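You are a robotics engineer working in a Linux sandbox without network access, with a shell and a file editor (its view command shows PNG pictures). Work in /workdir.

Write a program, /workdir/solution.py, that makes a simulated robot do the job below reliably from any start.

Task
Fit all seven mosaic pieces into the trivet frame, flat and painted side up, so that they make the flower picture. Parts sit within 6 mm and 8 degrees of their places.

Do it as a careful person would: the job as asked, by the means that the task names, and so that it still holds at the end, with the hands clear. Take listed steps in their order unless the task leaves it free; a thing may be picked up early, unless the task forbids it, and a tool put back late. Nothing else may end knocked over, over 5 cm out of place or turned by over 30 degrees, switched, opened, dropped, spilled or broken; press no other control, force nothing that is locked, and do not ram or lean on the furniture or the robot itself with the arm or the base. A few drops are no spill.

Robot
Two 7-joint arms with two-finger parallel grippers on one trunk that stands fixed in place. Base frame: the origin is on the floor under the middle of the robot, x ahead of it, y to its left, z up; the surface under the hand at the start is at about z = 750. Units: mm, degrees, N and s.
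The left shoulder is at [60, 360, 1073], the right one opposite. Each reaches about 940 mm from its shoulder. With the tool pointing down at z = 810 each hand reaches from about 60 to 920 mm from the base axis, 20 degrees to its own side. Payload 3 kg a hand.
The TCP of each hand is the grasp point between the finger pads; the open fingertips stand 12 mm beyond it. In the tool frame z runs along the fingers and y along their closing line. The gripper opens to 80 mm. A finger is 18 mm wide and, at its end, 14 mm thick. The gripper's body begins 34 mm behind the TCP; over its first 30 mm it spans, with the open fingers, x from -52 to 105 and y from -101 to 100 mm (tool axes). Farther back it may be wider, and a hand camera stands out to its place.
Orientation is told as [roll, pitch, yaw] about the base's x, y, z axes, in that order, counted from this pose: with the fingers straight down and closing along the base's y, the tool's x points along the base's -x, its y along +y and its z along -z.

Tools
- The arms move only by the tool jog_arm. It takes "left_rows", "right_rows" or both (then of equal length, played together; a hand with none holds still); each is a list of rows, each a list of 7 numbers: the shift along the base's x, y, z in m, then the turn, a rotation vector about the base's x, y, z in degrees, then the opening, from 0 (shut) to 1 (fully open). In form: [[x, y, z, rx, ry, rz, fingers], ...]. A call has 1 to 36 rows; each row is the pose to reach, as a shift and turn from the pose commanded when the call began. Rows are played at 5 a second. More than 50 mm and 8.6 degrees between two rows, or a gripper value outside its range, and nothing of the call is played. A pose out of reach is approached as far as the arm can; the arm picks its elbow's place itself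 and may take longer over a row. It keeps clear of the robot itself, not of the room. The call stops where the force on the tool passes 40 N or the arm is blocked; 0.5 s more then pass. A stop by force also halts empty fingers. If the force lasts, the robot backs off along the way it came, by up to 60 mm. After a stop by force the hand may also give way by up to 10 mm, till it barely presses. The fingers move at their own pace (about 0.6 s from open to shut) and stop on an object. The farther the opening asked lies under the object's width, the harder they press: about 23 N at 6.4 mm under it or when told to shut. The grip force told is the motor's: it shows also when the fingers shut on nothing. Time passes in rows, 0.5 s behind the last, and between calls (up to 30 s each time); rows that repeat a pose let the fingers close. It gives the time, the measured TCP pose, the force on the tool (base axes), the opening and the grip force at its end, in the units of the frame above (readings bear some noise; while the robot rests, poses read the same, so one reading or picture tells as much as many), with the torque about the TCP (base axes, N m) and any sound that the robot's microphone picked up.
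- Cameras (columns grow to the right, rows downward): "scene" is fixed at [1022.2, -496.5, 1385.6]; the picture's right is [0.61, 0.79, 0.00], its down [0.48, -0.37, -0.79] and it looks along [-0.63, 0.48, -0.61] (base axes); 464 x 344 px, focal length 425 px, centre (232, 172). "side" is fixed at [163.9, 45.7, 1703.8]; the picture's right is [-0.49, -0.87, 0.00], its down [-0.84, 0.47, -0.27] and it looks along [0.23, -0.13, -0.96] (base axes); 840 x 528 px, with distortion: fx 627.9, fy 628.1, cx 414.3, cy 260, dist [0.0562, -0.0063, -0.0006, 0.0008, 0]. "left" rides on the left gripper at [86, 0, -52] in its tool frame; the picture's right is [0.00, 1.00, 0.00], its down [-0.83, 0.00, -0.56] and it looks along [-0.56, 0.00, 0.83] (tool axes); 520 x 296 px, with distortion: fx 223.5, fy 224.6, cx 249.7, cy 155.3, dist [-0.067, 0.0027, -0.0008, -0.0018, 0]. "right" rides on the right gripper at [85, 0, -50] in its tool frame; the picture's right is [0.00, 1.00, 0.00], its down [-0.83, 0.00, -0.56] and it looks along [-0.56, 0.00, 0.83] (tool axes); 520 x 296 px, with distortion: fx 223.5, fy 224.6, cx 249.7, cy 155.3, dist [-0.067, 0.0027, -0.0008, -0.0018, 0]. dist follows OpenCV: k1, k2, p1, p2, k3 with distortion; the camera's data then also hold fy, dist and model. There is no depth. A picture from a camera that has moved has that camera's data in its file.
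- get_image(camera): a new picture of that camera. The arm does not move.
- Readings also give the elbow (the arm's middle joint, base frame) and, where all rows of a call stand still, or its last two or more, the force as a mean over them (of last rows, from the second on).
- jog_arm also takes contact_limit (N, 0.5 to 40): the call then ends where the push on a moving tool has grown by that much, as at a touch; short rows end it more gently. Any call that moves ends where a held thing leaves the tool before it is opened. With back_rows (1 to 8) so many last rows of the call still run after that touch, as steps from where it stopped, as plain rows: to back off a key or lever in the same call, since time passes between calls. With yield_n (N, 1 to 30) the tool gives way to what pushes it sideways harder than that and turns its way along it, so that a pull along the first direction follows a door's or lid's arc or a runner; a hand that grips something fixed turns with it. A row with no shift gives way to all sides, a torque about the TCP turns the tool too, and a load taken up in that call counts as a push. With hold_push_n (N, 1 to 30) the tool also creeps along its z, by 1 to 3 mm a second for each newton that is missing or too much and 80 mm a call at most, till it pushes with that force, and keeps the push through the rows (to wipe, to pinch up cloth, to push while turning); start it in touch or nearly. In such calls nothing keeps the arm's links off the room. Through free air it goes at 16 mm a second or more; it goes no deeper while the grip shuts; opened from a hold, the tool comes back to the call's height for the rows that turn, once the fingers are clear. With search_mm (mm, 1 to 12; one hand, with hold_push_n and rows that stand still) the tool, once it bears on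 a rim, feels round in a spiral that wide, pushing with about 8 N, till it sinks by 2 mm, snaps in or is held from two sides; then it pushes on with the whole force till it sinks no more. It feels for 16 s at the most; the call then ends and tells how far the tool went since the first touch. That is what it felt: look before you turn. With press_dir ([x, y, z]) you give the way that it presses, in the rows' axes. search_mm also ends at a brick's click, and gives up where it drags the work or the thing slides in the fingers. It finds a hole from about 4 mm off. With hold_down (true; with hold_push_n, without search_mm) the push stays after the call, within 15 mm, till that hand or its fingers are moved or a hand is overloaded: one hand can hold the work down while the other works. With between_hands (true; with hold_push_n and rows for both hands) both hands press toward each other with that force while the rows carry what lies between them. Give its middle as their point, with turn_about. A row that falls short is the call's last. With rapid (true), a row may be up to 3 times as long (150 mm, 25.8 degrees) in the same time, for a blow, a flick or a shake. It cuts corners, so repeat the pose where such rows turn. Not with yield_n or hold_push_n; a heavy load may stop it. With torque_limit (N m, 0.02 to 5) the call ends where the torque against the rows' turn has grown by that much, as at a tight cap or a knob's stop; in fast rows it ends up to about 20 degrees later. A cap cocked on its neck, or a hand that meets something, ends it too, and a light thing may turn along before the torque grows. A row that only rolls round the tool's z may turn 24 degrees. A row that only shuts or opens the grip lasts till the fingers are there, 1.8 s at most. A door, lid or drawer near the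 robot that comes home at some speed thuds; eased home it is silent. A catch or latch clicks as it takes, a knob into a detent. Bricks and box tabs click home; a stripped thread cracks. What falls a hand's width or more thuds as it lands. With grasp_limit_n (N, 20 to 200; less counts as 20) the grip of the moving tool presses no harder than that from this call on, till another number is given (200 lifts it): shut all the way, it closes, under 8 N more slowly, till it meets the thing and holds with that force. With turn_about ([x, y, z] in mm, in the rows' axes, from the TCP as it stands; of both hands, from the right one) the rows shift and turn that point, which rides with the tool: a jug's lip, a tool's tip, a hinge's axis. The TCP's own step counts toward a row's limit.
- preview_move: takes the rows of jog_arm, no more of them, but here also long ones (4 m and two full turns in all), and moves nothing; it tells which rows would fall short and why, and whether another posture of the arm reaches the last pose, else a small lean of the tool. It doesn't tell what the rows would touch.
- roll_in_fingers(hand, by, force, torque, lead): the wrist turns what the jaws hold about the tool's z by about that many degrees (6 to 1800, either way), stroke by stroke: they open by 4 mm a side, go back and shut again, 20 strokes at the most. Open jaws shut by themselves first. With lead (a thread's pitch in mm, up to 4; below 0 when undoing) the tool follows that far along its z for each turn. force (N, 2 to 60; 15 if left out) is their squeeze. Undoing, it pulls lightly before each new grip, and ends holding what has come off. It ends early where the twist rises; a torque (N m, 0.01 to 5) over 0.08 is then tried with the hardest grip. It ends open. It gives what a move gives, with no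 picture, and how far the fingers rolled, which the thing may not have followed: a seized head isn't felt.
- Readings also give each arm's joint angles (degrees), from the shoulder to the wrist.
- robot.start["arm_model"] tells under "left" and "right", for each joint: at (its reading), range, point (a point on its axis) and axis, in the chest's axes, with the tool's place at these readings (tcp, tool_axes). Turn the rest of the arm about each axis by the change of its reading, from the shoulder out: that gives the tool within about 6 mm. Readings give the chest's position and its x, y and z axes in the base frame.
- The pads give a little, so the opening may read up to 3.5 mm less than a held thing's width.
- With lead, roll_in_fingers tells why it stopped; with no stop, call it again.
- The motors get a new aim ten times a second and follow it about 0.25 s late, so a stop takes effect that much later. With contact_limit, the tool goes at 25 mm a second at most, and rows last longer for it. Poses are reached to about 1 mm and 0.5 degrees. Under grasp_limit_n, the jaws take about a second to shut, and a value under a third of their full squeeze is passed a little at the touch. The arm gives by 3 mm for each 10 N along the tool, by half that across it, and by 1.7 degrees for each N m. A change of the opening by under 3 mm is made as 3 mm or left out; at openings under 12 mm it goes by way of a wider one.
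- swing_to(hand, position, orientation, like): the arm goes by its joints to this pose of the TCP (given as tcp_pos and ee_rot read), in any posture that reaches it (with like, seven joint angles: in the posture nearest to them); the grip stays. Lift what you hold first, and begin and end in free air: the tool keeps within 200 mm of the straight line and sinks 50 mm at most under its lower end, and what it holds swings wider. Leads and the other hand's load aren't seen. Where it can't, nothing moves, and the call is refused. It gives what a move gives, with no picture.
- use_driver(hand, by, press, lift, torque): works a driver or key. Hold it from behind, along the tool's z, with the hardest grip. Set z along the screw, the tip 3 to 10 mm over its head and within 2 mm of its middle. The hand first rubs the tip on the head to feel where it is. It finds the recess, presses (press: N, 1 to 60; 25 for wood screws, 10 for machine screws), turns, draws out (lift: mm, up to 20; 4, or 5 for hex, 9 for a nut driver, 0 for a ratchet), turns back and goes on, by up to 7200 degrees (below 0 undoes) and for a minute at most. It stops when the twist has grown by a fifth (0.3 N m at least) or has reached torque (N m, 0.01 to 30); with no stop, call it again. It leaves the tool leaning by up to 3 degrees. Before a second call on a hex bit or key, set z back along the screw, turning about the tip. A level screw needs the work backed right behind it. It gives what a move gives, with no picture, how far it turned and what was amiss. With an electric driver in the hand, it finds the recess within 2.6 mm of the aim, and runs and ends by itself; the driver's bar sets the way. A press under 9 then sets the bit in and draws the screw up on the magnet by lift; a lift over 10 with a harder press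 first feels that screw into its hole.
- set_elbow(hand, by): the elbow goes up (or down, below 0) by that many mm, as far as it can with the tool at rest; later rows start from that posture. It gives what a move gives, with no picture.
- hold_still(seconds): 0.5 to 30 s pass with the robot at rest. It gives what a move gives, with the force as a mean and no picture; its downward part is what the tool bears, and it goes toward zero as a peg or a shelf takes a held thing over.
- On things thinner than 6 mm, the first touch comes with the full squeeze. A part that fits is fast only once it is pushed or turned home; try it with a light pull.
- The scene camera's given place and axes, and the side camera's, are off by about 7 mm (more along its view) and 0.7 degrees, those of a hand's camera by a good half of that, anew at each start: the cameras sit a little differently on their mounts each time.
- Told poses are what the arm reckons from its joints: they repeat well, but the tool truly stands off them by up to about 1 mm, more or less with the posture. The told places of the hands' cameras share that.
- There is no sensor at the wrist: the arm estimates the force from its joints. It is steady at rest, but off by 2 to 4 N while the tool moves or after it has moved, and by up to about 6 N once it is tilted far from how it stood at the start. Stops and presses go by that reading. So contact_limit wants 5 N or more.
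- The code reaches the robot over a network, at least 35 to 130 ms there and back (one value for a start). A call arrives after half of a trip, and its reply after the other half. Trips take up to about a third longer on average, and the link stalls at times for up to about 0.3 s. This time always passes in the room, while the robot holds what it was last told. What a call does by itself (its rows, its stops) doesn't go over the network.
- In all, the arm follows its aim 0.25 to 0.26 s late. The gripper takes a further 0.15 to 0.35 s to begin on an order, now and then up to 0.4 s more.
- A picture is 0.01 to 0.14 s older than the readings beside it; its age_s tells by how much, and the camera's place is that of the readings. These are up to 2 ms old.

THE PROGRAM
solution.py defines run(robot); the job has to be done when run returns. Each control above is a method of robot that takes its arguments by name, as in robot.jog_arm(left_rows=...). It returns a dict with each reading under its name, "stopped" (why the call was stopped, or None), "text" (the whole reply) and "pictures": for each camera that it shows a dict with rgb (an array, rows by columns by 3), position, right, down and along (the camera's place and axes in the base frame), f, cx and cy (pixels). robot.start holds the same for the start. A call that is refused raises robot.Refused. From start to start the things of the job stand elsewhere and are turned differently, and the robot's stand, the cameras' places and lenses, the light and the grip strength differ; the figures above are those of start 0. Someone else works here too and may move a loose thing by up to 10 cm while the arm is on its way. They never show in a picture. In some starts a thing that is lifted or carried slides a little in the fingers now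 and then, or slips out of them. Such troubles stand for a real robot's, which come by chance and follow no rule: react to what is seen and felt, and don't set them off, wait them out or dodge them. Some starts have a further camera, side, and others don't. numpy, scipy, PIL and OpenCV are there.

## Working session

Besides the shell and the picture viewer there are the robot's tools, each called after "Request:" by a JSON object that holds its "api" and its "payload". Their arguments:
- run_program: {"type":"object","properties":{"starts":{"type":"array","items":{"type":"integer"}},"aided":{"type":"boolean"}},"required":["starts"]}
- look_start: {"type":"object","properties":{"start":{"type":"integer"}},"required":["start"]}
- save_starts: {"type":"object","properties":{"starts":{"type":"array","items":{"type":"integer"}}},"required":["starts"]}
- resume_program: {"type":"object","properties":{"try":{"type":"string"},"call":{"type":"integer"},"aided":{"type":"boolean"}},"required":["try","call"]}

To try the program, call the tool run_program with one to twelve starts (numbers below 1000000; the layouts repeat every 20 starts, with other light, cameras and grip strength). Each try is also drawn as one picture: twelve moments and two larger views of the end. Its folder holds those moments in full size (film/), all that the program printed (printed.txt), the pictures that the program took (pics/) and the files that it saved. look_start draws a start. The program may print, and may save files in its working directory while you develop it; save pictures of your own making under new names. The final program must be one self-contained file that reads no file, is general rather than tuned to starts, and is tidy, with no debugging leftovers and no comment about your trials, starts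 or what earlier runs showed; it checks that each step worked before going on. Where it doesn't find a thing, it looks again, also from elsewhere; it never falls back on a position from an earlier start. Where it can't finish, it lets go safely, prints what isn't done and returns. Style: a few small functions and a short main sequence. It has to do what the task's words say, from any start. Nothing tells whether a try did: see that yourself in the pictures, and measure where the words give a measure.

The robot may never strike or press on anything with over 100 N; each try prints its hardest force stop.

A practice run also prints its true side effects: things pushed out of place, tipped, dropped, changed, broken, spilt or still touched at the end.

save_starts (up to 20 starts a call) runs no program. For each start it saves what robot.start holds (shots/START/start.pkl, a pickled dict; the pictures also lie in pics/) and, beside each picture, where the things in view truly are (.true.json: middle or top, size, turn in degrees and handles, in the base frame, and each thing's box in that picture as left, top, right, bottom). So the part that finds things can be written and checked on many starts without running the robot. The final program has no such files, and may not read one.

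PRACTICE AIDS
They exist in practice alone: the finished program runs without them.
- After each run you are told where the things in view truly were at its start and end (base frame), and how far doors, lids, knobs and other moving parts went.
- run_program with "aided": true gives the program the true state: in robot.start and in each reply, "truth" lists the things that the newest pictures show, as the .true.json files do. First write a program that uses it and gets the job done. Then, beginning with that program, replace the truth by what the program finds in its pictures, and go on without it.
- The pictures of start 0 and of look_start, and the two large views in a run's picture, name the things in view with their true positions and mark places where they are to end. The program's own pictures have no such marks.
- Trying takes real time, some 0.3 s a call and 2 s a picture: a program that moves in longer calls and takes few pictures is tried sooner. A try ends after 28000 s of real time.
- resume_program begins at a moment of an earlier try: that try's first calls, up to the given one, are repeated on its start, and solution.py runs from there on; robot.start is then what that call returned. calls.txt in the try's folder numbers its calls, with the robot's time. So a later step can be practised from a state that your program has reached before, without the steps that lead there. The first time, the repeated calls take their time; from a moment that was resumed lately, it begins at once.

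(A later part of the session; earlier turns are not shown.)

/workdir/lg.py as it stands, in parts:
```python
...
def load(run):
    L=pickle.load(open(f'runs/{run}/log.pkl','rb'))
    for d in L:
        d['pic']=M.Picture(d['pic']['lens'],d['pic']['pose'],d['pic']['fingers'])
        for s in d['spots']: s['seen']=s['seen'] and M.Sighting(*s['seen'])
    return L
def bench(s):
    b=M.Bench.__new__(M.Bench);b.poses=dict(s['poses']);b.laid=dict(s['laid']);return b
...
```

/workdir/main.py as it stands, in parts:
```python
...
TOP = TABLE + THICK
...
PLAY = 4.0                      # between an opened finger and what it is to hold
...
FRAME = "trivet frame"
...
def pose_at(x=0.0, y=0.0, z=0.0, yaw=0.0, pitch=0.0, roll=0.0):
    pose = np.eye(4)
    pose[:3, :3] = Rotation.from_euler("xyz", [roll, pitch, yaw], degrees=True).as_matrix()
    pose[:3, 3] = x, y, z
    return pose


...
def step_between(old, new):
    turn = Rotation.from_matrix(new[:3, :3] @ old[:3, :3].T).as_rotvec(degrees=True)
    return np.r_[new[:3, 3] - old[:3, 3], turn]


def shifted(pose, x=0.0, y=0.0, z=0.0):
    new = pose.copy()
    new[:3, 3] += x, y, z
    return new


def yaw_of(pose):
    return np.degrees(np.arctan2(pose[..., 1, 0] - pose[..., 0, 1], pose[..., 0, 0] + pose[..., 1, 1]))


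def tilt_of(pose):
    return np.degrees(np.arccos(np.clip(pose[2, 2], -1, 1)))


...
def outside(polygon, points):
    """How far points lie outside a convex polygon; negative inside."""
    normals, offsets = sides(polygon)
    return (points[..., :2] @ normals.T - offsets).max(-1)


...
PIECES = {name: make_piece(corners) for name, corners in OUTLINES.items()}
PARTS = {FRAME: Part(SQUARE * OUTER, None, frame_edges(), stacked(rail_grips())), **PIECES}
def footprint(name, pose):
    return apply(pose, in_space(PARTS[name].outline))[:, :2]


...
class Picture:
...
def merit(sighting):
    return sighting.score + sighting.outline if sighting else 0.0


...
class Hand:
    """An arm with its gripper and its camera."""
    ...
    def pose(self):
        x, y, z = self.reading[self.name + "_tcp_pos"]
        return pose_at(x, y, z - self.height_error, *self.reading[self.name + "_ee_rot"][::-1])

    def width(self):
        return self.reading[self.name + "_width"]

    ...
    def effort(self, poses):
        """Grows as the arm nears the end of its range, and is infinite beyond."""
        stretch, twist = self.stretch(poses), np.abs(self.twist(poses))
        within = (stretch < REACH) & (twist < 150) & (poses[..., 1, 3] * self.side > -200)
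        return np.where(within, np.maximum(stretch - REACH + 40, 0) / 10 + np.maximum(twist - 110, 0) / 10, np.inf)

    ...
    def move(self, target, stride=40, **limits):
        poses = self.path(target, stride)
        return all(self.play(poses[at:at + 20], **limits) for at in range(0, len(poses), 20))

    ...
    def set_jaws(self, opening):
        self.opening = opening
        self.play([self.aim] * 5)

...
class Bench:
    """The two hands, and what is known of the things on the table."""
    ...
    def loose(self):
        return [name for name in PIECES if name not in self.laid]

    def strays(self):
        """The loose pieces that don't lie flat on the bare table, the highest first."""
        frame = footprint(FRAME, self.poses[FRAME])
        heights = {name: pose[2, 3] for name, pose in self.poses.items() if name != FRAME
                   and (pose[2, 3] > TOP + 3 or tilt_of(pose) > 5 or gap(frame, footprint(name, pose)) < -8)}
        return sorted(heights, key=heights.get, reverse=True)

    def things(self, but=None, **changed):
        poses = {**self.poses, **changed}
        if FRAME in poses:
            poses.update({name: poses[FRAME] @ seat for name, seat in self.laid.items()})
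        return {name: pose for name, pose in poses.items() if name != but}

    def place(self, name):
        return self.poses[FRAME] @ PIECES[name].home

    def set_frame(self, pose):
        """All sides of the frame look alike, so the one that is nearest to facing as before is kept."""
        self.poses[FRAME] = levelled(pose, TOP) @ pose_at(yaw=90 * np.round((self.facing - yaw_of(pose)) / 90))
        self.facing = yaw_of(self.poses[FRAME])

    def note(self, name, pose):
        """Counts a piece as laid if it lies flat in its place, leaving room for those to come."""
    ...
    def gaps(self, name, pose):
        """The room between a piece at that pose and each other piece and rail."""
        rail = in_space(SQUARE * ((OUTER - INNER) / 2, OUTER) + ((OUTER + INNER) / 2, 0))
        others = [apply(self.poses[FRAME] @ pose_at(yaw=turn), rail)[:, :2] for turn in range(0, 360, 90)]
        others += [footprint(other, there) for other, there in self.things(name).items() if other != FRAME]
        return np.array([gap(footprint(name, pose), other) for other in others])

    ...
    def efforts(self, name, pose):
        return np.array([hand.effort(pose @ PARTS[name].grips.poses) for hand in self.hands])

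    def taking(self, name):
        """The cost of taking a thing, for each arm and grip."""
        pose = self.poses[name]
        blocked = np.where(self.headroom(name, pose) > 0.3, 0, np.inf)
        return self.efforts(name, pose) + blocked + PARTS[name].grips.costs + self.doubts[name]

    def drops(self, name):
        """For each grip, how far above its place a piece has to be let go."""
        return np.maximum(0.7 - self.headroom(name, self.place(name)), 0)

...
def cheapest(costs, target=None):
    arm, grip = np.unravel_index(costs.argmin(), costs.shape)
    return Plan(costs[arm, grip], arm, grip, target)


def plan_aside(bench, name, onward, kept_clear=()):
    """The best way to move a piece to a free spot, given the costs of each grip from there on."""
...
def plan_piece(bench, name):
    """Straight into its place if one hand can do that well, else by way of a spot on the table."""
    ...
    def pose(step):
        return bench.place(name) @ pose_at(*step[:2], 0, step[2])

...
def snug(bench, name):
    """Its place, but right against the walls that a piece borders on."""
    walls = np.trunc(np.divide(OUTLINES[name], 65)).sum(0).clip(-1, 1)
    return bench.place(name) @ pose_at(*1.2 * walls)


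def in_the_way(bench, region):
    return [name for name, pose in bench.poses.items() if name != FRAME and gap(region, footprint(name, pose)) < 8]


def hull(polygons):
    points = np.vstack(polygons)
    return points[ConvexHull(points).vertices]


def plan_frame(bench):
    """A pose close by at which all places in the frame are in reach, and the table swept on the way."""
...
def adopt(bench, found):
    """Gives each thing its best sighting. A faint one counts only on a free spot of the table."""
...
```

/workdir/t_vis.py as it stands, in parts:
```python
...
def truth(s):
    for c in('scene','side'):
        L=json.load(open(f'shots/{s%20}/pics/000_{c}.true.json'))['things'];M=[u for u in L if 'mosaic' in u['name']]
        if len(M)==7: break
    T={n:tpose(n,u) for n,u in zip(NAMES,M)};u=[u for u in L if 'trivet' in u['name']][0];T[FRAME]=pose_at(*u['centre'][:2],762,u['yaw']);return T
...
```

```bash
cd /workdir; cat > ed.py <<'EOF'
class Ed:
    def __init__(self, path='main.py'): self.path = path; self.s = open(path).read()
    def rep(self, a, b):
        assert self.s.count(a) == 1, (self.s.count(a), a)
        self.s = self.s.replace(a, b)
    def between(self, a, b, new):
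        i = self.s.index(a); j = self.s.index(b, i)
        self.s = self.s[:i] + new + self.s[j:]
    def save(self): open(self.path, 'w').write(self.s)
EOF
cat > edit2.py <<'EOF'
from ed import Ed
e = Ed()
e.between('def adopt(', 'def survey(', '''def adopt(bench, found):
    """Gives each thing its best sighting. A faint one counts only on a free spot of the table."""
    sure = set(bench.laid)
    for name, seen in sorted(found, key=lambda pair: (pair[0] != FRAME, -merit(pair[1]))):
        taken = [pose for other, pose in bench.things(FRAME).items() if other in sure]
        free = seen.pose[2, 3] == TOP and all(norm((seen.pose - pose)[:3, 3]) > 22 for pose in taken)
        if name not in sure and (name == FRAME or free or seen.score > 0.85):
            bench.poses[name] = seen.pose
            sure.add(name)
            if name == FRAME:
                bench.set_frame(seen.pose)


''')
e.rep('''    if FRAME in missing or set(bench.loose()[:1]) & set(missing):
''', '''    if FRAME in missing or (missing and missing[0] == bench.loose()[0] and not bench.strays()):
''')
e.rep('''    bench.set_frame(frame)
    for name in list(bench.laid):
''', '''    bench.set_frame(frame)
    for name in bench.strays():
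        bench.note(name, bench.poses[name])
    for name in list(bench.laid):
''')
e.rep('''    least = np.minimum(bench.gaps(name, pose), 1) - 0.5
    for angle, distances in product(range(0, 360, 15), [range(3, 70, 3)]):
        for distance in distances:
''', '''    least, farthest = np.minimum(bench.gaps(name, pose), 1) - 0.5, max(outside(bench.zone, pose[:3, 3]), -10)
    for angle in range(0, 360, 15):
        for distance in range(3, 70, 3):
''')
e.rep("outside(bench.zone, target[:3, 3]) > -10:", "outside(bench.zone, target[:3, 3]) > farthest:")
e.rep('''        inspect(bench)
        hand = grasp(bench, FRAME, plan)
''', '''        hand = grasp(bench, FRAME, plan)
''')
e.rep('''    hand.set_jaws(min(hand.width() + 2 * PLAY + 1, 80))
    hand.move(shifted(hand.aim, z=45), 15)
''', '''    hand.set_jaws(hand.opening or min(hand.width() + 2 * PLAY + 1, 80))
    hand.move(shifted(hand.aim, z=45), 15)
''')
e.save()
EOF
python edit2.py
cat > debug.txt <<'EOF'


# ======== debug
import pickle, time, builtins
np.set_printoptions(suppress=True, precision=1, linewidth=200)
LOG = []; CALLS = [0]; TRUTH = [None]; DBG = open('dbg.txt', 'w')
def dbg(*a): builtins.print(*a, file=DBG, flush=True)
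def print(*a): builtins.print(f'[{CALLS[0]}]', *[str(x)[:110] for x in a]); dbg('!!!', *a)
def _wrap(fn, before=None, after=None):
    def w(*a, **k):
        if before: before(*a, **k)
        r = fn(*a, **k)
        if after: after(r, *a, **k)
        return r
    return w
def _p(pose): return f"({pose[0,3]:.1f},{pose[1,3]:.1f},{pose[2,3]:.1f} yaw {yaw_of(pose):.1f} tilt {tilt_of(pose):.1f})"
def _look(r, h):
    LOG.append(dict(hand=h.name, pic=Picture(r.lens, r.pose.copy(), r.fingers), tool=h.pose(), spots=[], truth=TRUTH[0], call=CALLS[0], rim=None)); LOG[-1]['pic'].rgb = None
Hand.look = _wrap(Hand.look, None, _look)
def _play(r, h, poses, **k):
    if h.reading['stopped'] or not r: dbg(f"    [{CALLS[0]}] stop:", str(h.reading['stopped'])[:90], step_between(poses[-1], h.pose()), h.reading[h.name + '_contact_force'], 'w', h.width())
Hand.play = _wrap(Hand.play, None, _play)
Hand.ease = _wrap(Hand.ease, None, lambda r, h, t: dbg(f"    [{CALLS[0]}] ease", step_between(t, h.pose()), 'F', h.reading[h.name + '_contact_force'], 'w', h.width()))
_spot = Bench.spot
def _spot2(b, pic, name, guess, *a):
    rec = dict(name=name, guess=guess, poses=dict(b.poses), laid=dict(b.laid), seen=None, args=a); LOG[-1]['spots'].append(rec)
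    r = rec['seen'] = _spot(b, pic, name, guess, *a)
    far = len(a) > 1 and a[1] == 240
    if r: dbg(f"    pic{len(LOG)-1} {name:13} {r.score:.2f}/{r.outline:.2f} n{len(r.points)}", '' if far else step_between(guess, r.pose), _p(r.pose))
    elif not far: dbg(f"    pic{len(LOG)-1} {name:13} NONE")
    return r
Bench.spot = _spot2
def _rim(r, pic, guess, solids):
    LOG[-1]['rim'] = (guess, solids, r)
    t = [x for x in TRUTH[0] or [] if x['name'] == FRAME]
    dbg('    RIM', step_between(guess, r[0])[[0, 1, 5]], r[1], _p(r[0]), 'err', t and np.r_[r[0][:2, 3] - t[0]['centre'][:2], (yaw_of(r[0]) - t[0]['yaw'] + 45) % 90 - 45])
Picture.fit_rim = _wrap(Picture.fit_rim, None, _rim)
def _grasp(b, name, plan):
    g = PARTS[name].grips
    dbg(f"[{CALLS[0]}] t={max(h.reading['clock'] for h in b.hands)} GRASP {name} {b.hands[plan.arm].name} cost {plan.cost:.1f} w {g.widths[plan.grip]:.1f} grip", _p(g.poses[plan.grip]), 'to', 'place' if plan.target is None else _p(plan.target))
grasp = _wrap(grasp, _grasp, lambda h, *a: dbg('    width', h.width(), h.reading[h.name + '_gripper_force'], 'yaw', round(yaw_of(h.aim))))
entry = _wrap(entry, None, lambda r, b, n: dbg('    entry', step_between(PIECES[n].home, inv(b.poses[FRAME]) @ r), 'gap', b.gaps(n, r).min().round(1)))
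_fm = follow_mosaic
def follow_mosaic(b, pic):
    old = b.poses[FRAME]; _fm(b, pic); dbg('    follow', step_between(old, b.poses[FRAME])[[0, 1, 5]])
slide = _wrap(slide, lambda b, n, t: print('SLIDE', n, _p(b.poses[n]), (t - b.poses[n])[:2, 3]))
examine = _wrap(examine, lambda b, n: dbg(f'[{CALLS[0]}] EXAMINE', n), lambda r, b, n: dbg('    ->', 'laid' if n in b.laid else 'LOOSE', step_between(b.place(n), b.things()[n])))
survey = _wrap(survey, None, lambda r, b: dbg(f'[{CALLS[0]}] SURVEY', *[f"\n    {n} {_p(p)}" for n, p in b.poses.items()], list(b.laid)))
calibrate = _wrap(calibrate, None, lambda r, b, h: dbg('CALIB', h.name, round(h.height_error, 2), step_between(np.eye(4), h.mount).round(2).tolist()))
inspect = _wrap(inspect, None, lambda r, b: dbg('    LAID', *[f"{n[:5]}{step_between(PIECES[n].home, s)[[0, 1, 5]]}" for n, s in b.laid.items()], 'strays', b.strays()))
_run = run
def run(robot):
    t = time.time()
    class R:
        start = robot.start; Refused = robot.Refused
        def jog_arm(self, **k): CALLS[0] += 1; return robot.jog_arm(**k)
        def get_image(self, **k):
            CALLS[0] += 1; r = robot.get_image(**k); TRUTH[0] = r.get('truth'); return r
    try: _run(R())
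    finally:
        pickle.dump([{**d, 'pic': vars(d['pic']), 'spots': [{**s, 'seen': s['seen'] and tuple(s['seen'])} for s in d['spots']]} for d in LOG], open('log.pkl', 'wb'))
        print('real', round(time.time() - t), 'cpu', round(time.process_time()), 'pictures', len(LOG))
EOF
cat > t_plan.py <<'EOF'
from t_vis import *
import types
np.set_printoptions(suppress=True,precision=1,linewidth=220)
def mock(s):
    st=pickle.load(open(f'shots/{s}/start.pkl','rb'));b=Bench(types.SimpleNamespace(start=st));b.poses=truth(s);b.set_frame(b.poses[FRAME])
    b.origin=b.poses[FRAME][:2,3]
    b.zone=hull([footprint(n,p) for n,p in b.poses.items()]);return b
def show(b,n,p):
    g=PARTS[n].grips;G=g.poses[p.grip]
    return f"{n[:5]}:{'LR'[p.arm]} c{p.cost:.0f} p{tilt_of(G):.0f}"+(f" ->{p.target[:2,3].round()}" if p.target is not None else f" d{b.drops(n)[p.grip]:.1f}")
if __name__=='__main__':
  for s in range(20):
    t=time.time();b=mock(s);out=[]
    for k in range(20):
        if not b.loose():break
        tg,sw=plan_frame(b)
        if not np.allclose(tg,b.poses[FRAME]):
            for n in in_the_way(b,sw):
                p=plan_aside(b,n,0,[sw]);out.append('ASIDE '+show(b,n,p));b.poses[n]=p.target
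            p=cheapest(b.taking(FRAME)+b.efforts(FRAME,tg));out.append(f'DRAG {(tg-b.poses[FRAME])[:2,3]} c{p.cost:.0f}');b.poses[FRAME]=tg
        if k==0:
            back=pose_at(86-.563*175,0,.826*175-52)
            out.append(' '.join(''.join('2' if h.effort(pose_at(*b.poses[FRAME][:3,3],y*h.side,28)@back)<np.inf else '1' if h.effort(pose_at(*b.poses[FRAME][:3,3],y*h.side,20)@back)<np.inf else '.' for y in (45,0,-45,-90,-135)) for h in b.hands))
        n=b.loose()[0];p=plan_piece(b,n);out.append(show(b,n,p))
        if p.cost==np.inf: break
        if p.target is not None: b.poses[n]=p.target
        else:
            if s==0: e=entry(b,n);print(n,step_between(PIECES[n].home,inv(b.poses[FRAME])@e),b.gaps(n,e).min())
            b.note(n,snug(b,n));assert n in b.laid
    print(s,round(time.time()-t),' | '.join(out))
EOF
python t_plan.py | cut -c1-300
```

```text
two dots [ 2.2 -2.2  0.   0.   0.   0. ] 3.151000385156678
three dots [-2.2  2.2  0.   0.   0.  -0. ] 3.150484816448653
side petals [-1.7 -0.8  0.   0.   0.  -0. ] 1.8083018081233604
leaves [ 2.   0.8  0.   0.   0.  -0.1] 1.8249778926590352
top petals [-0.3 -1.3  0.   0.   0.   0.1] 2.0696870066934707
stem [ 0.7  0.7  0.   0.   0.  -0. ] 1.7391449006813673
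flower centre [ 0.3 -0.2  0.   0.   0.  -0.1] 3.2443140735041425
0 5 22222 22222 | two d:R c2 p0 d0.0 | three:R c1 p0 d0.0 | side :L c1 p0 d0.0 | leave:L c0 p0 d0.0 | top p:L c4 p0 d0.0 | stem:R c2 p0 d0.0 | flowe:L c28 p0 d5.2
1 3 1...2 1...2 | two d:L c3 p0 d0.0 | three:L c2 p0 d0.0 | side :L c20 p0 ->[644. 110.] | side :R c4 p0 d0.0 | leave:R c2 p0 d0.0 | top p:L c8 p0 d0.0 | stem:R c2 p0 d0.0 | flowe:R c28 p0 d5.2
2 3 21122 ....2 | two d:R c22 p0 ->[ 593. -119.] | two d:L c2 p0 d0.0 | three:L c0 p0 d0.0 | side :L c2 p0 d0.0 | leave:L c0 p0 d0.0 | top p:L c6 p0 d0.0 | stem:R c4 p0 d0.0 | flowe:L c31 p0 d5.2
3 3 22222 ..... | two d:L c7 p0 d0.0 | three:L c0 p0 d0.0 | side :L c1 p0 d0.0 | leave:L c2 p0 d0.0 | top p:L c4 p0 d0.0 | stem:R c18 p0 ->[695.  25.] | stem:L c2 p0 d0.0 | flowe:L c28 p0 d5.2
4 3 22222 21122 | two d:R c2 p0 d0.0 | three:L c0 p0 d0.0 | side :L c1 p0 d0.0 | leave:L c0 p0 d0.0 | top p:L c19 p0 ->[597. 190.] | top p:L c4 p0 d0.0 | stem:L c2 p0 d0.0 | flowe:R c28 p0 d5.2
5 3 DRAG [-5.4  9.3] c0 | 1..12 ....2 | two d:R c19 p0 ->[683. -58.] | two d:L c3 p0 d0.0 | three:L c1 p0 d0.0 | side :L c3 p0 d0.0 | leave:L c2 p0 d0.0 | top p:L c11 p0 d0.0 | stem:R c6 p0 d0.0 | flowe:L c28 p0 d5.2
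6 3 2..22 2..12 | two d:L c4 p0 d0.0 | three:L c0 p0 d0.0 | side :L c2 p0 d0.0 | leave:L c0 p0 d0.0 | top p:L c5 p0 d0.0 | stem:R c18 p0 ->[ 712. -186.] | stem:R c2 p0 d0.0 | flowe:R c28 p0 d5.2
7 4 ASIDE flowe:L c18 p0 ->[668. -71.] | DRAG [-37.2  21.5] c0 | 1..12 ....2 | two d:R c43 p0 ->[ 748. -111.] | two d:L c28 p15 d0.0 | three:L c0 p0 d0.0 | side :L c6 p0 d0.0 | leave:R c26 p15 d0.0 | top p:L c8 p0 d0.0 | stem:R c8 p0 d0.0 | flowe:L c28 p0 d5.2
8 2 22222 1...2 | two d:L c4 p0 d0.0 | three:L c2 p0 d0.0 | side :L c2 p0 d0.0 | leave:L c2 p0 d0.0 | top p:L c4 p0 d0.0 | stem:R c2 p0 d0.0 | flowe:L c28 p0 d5.2
9 2 DRAG [-41.5 -11.1] c0 | ..... ....2 | two d:R c14 p0 d0.0 | three:R c2 p0 d0.0 | side :R c7 p0 d0.0 | leave:R c1 p0 d0.0 | top p:R c53 p15 d5.2 | stem:R c5 p0 d0.0 | flowe:R c29 p0 d5.2
10 2 DRAG [-32.2   0. ] c0 | 2...2 2..12 | two d:L c2 p0 d0.0 | three:L c0 p0 d0.0 | side :R c5 p0 d0.0 | leave:R c0 p0 d0.0 | top p:L c8 p0 d0.0 | stem:R c2 p0 d0.0 | flowe:L c28 p0 d5.2
11 2 2...2 2..12 | two d:R c5 p0 d0.0 | three:R c1 p0 d0.0 | side :R c1 p0 d0.0 | leave:R c0 p0 d0.0 | top p:L c9 p0 d0.0 | stem:R c2 p0 d0.0 | flowe:L c28 p0 d5.2
12 2 22122 22222 | two d:R c2 p0 d0.0 | three:L c0 p0 d0.0 | side :L c1 p0 d0.0 | leave:R c0 p0 d0.0 | top p:L c5 p0 d0.0 | stem:R c14 p0 d0.0 | flowe:R c28 p0 d5.2
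13 2 22222 2...2 | two d:L c8 p0 d0.0 | three:L c0 p0 d0.0 | side :L c1 p0 d0.0 | leave:L c0 p0 d0.0 | top p:L c8 p0 d0.0 | stem:L c11 p0 d0.0 | flowe:R c28 p0 d5.2
14 3 DRAG [-15.2 -15.2] c0 | 1...2 2..12 | two d:R c10 p0 d0.0 | three:L c1 p0 d0.0 | side :L c16 p0 ->[639. 119.] | side :R c1 p0 d0.0 | leave:R c0 p0 d0.0 | top p:R c7 p0 d0.0 | stem:R c18 p0 ->[ 759. -201.] | stem:R c2 p0 d0.0 | flowe:R c28 p0 d5.2
15 4 ASIDE top p:R c19 p0 ->[ 776. -128.] | DRAG [-41.5  11.1] c0 | 1..12 ..... | two d:L c9 p0 d0.0 | three:L c0 p0 d0.0 | side :L c4 p0 d0.0 | leave:R c30 p15 d0.0 | top p:R c23 p0 ->[696. -48.] | top p:L c8 p0 d0.0 | stem:R c11 p0 d0.0 | flowe:R c46 p0 ->[696. -48.] | flowe:L c28 p0 d5.2
16 2 21122 2..12 | two d:L c5 p0 d0.0 | three:L c0 p0 d0.0 | side :L c1 p0 d0.0 | leave:L c0 p0 d0.0 | top p:L c4 p0 d0.0 | stem:R c2 p0 d0.0 | flowe:R c28 p0 d5.2
17 2 22222 2...2 | two d:L c3 p0 d0.0 | three:L c0 p0 d0.0 | side :L c1 p0 d0.0 | leave:L c0 p0 d0.0 | top p:L c8 p0 d0.0 | stem:R c2 p0 d0.0 | flowe:R c28 p0 d5.2
18 2 22222 ..... | two d:L c2 p0 d0.0 | three:L c0 p0 d0.0 | side :L c1 p0 d0.0 | leave:L c5 p0 d0.0 | top p:L c4 p0 d0.0 | stem:R c6 p0 d0.0 | flowe:L c30 p0 d5.2
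19 2 22122 22122 | two d:R c2 p0 d0.0 | three:L c0 p0 d0.0 | side :L c1 p0 d0.0 | leave:R c0 p0 d0.0 | top p:L c4 p0 d0.0 | stem:R c6 p0 d0.0 | flowe:R c28 p0 d5.2
```

```bash
cd /workdir; python - <<'EOF'
from ed import Ed
e = Ed()
e.rep("sorted((45, 0, -45, -90, -135), key", "sorted(range(45, -181, -45), key")
e.rep("bench.views(guess[:3, 3], 150, (0,))", "bench.views(guess[:3, 3], 150, (0, 15))")
e.save()
EOF
cat > t_reach.py <<'EOF'
from t_plan import *
def views(b,pt,d,ps):
    back=pose_at(86-.563*d,0,.826*d-52)
    return ' '.join(''.join(next((str(i) for i,p in enumerate(ps) if h.effort(pose_at(*pt,y*h.side,p)@back)<np.inf),'.') for y in range(45,-181,-45)) for h in b.hands)
for s in range(20):
    b=mock(s);a=views(b,b.poses[FRAME][:3,3],175,(28,20));f=b.poses[FRAME][:2,3]
    b.poses[FRAME]=plan_frame(b)[0]
    w=min((views(b,b.place(n)[:3,3],150,(0,15)) for n in PIECES),key=lambda v:-v.count('.'))
    print(s,f,a,'|',views(b,b.poses[FRAME][:3,3],175,(28,20)),'|',w)
EOF
python t_reach.py
```

```text
0 [592.   1.] 000000 000000 | 000000 000000 | 000000 000000
1 [727.   6.] 1...00 1...00 | 1...00 1...00 | 000000 ....11
2 [706. 103.] 011000 ....00 | 011000 ....00 | 000000 .....1
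3 [692. 177.] 000000 .....0 | 000000 .....0 | 000000 ......
4 [607.  55.] 000000 011000 | 000000 011000 | 000000 000000
5 [751.  68.] 1..100 ....00 | 1..100 ....00 | 000000 ......
6 [692.  21.] 0..000 0..100 | 0..000 0..100 | 000000 000000
7 [779.  43.] ....00 .....0 | 1..100 ....00 | 000000 ......
8 [664. 126.] 000000 1...00 | 000000 1...00 | 000000 .....1
9 [819. -85.] .....0 ....00 | .....0 ....00 | ...... ....11
10 [748.  -9.] ....00 ....00 | 0...00 0..100 | ....11 000000
11 [707. -23.] 0...00 0..100 | 0...00 0..100 | 0..000 000000
12 [606. -47.] 001000 000000 | 001000 000000 | 000000 000000
13 [644. 103.] 000000 0...00 | 000000 0...00 | 000000 ....11
14 [736.  -1.] 1...00 1...00 | 1...00 0..100 | ....11 000000
15 [794.  76.] ....00 .....0 | 1..100 .....0 | 000000 ......
16 [684.  42.] 011000 0..100 | 011000 0..100 | 000000 000000
17 [634. 118.] 000000 0...00 | 000000 0...00 | 000000 .....1
18 [696. 167.] 000000 .....0 | 000000 .....0 | 000000 ......
19 [627.   0.] 001000 001000 | 001000 001000 | 000000 000000
```

```bash
cd /workdir; cat main.py debug.txt > solution.py
```

```text
(no output)
```

Request:
{"api": "run_program", "payload": {"starts": [13,10], "aided": true}}

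```text
start 13: the program ran to its end; ended at 464 s after 252 calls; force stops 0; side effects: none; picture: runs/016_start13/film.png
truly, at the start (base frame, mm): trivet frame middle [644.0, 103.0, 756.0], turned -93.0 degrees; mosaic piece middle [632.0, -192.0, 756.0], turned -7.0 degrees; mosaic piece middle [667.0, -115.0, 756.0], turned 102.0 degrees; mosaic piece middle [686.0, 249.0, 756.0], turned 119.0 degrees; mosaic piece middle [527.0, 260.0, 756.0], turned 19.0 degrees; mosaic piece middle [661.0, 345.0, 756.0], turned -51.0 degrees; mosaic piece middle [508.0, -35.0, 756.0], turned 75.0 degrees; mosaic piece middle [453.0, 101.0, 756.0], turned -156.0 degrees; new tea light middle [792.0, 265.0, 761.0], turned -90.0 degrees; new tea light middle [780.0, 210.0, 761.0], turned -90.0 degrees; candle snuffer middle [898.0, 311.0, 759.0], turned -90.0 degrees; amber candle holder middle [850.0, 150.0, 767.0], turned -90.0 degrees; pink booklet cover middle [837.0, -310.0, 753.0], turned to -0.0 degrees (shut 0.0, open 178.0); pink booklet middle [837.0, -309.0, 751.0], turned -98.0 degrees; water bottle middle [955.0, -140.0, 862.0], turned -50.0 degrees
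truly, at the end (base frame, mm): trivet frame middle [646.0, 104.0, 756.0], turned -93.0 degrees; mosaic piece middle [642.0, 100.0, 764.0], turned -94.0 degrees; mosaic piece middle [686.0, 142.0, 764.0], turned -93.0 degrees; mosaic piece middle [690.0, 88.0, 764.0], turned -93.0 degrees; mosaic piece middle [671.0, 58.0, 764.0], turned -93.0 degrees; mosaic piece middle [606.0, 66.0, 764.0], turned -93.0 degrees; mosaic piece middle [602.0, 127.0, 764.0], turned -93.0 degrees; mosaic piece middle [620.0, 149.0, 764.0], turned -93.0 degrees
truly, parts that move: pink booklet cover turns from 0 (shut) to 178 (open) degrees: -0 at the start, -0 to -0 on the way, -0 at the end; lighter trigger slides from 0 (shut) to 8 (open) mm: -0 at the start, -0 to -0 on the way, -0 at the end
[127] The fingers met something beside the top petals.
[148] The fingers met something beside the top petals.
[167] The fingers met something beside the top petals.
[252] The mosaic is complete.
[252] real 516 cpu 73 pictures 70

start 10: the program ran to its end; ended at 364 s after 207 calls; force stops 0; side effects: none; picture: runs/016_start10/film.png
truly, at the start (base frame, mm): trivet frame middle [748.0, -9.0, 756.0], turned 13.0 degrees; mosaic piece middle [583.0, 2.0, 756.0], turned -20.0 degrees; mosaic piece middle [752.0, 169.0, 756.0], turned -55.0 degrees; mosaic piece middle [762.0, 295.0, 756.0], turned 65.0 degrees; mosaic piece middle [654.0, 158.0, 756.0], turned 9.0 degrees; mosaic piece middle [675.0, 263.0, 756.0], turned -168.0 degrees; mosaic piece middle [647.0, -179.0, 756.0], turned -97.0 degrees; mosaic piece middle [599.0, -350.0, 756.0], turned -84.0 degrees; new tea light middle [892.0, 215.0, 761.0], turned -90.0 degrees; new tea light middle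 [880.0, 160.0, 761.0], turned -90.0 degrees; candle snuffer middle [998.0, 261.0, 759.0], turned -90.0 degrees
truly, at the end (base frame, mm): trivet frame middle [718.0, -9.0, 756.0], turned 14.0 degrees; mosaic piece middle [716.0, -12.0, 764.0], turned -77.0 degrees; mosaic piece middle [745.0, 40.0, 764.0], turned -76.0 degrees; mosaic piece middle [764.0, -10.0, 764.0], turned -76.0 degrees; mosaic piece middle [755.0, -44.0, 764.0], turned -75.0 degrees; mosaic piece middle [691.0, -56.0, 764.0], turned -76.0 degrees; mosaic piece middle [669.0, 1.0, 764.0], turned -76.0 degrees; mosaic piece middle [680.0, 27.0, 764.0], turned -76.0 degrees
truly, parts that move: lighter trigger slides from 0 (shut) to 8 (open) mm: -0 at the start, -0 to -0 on the way, -0 at the end; pink booklet cover turns from 0 (shut) to 178 (open) degrees: -0 at the start, -0 to -0 on the way, -0 at the end
[32] The right camera's pictures of the leaves don't agree.
[207] The mosaic is complete.
[207] real 404 cpu 50 pictures 54
```

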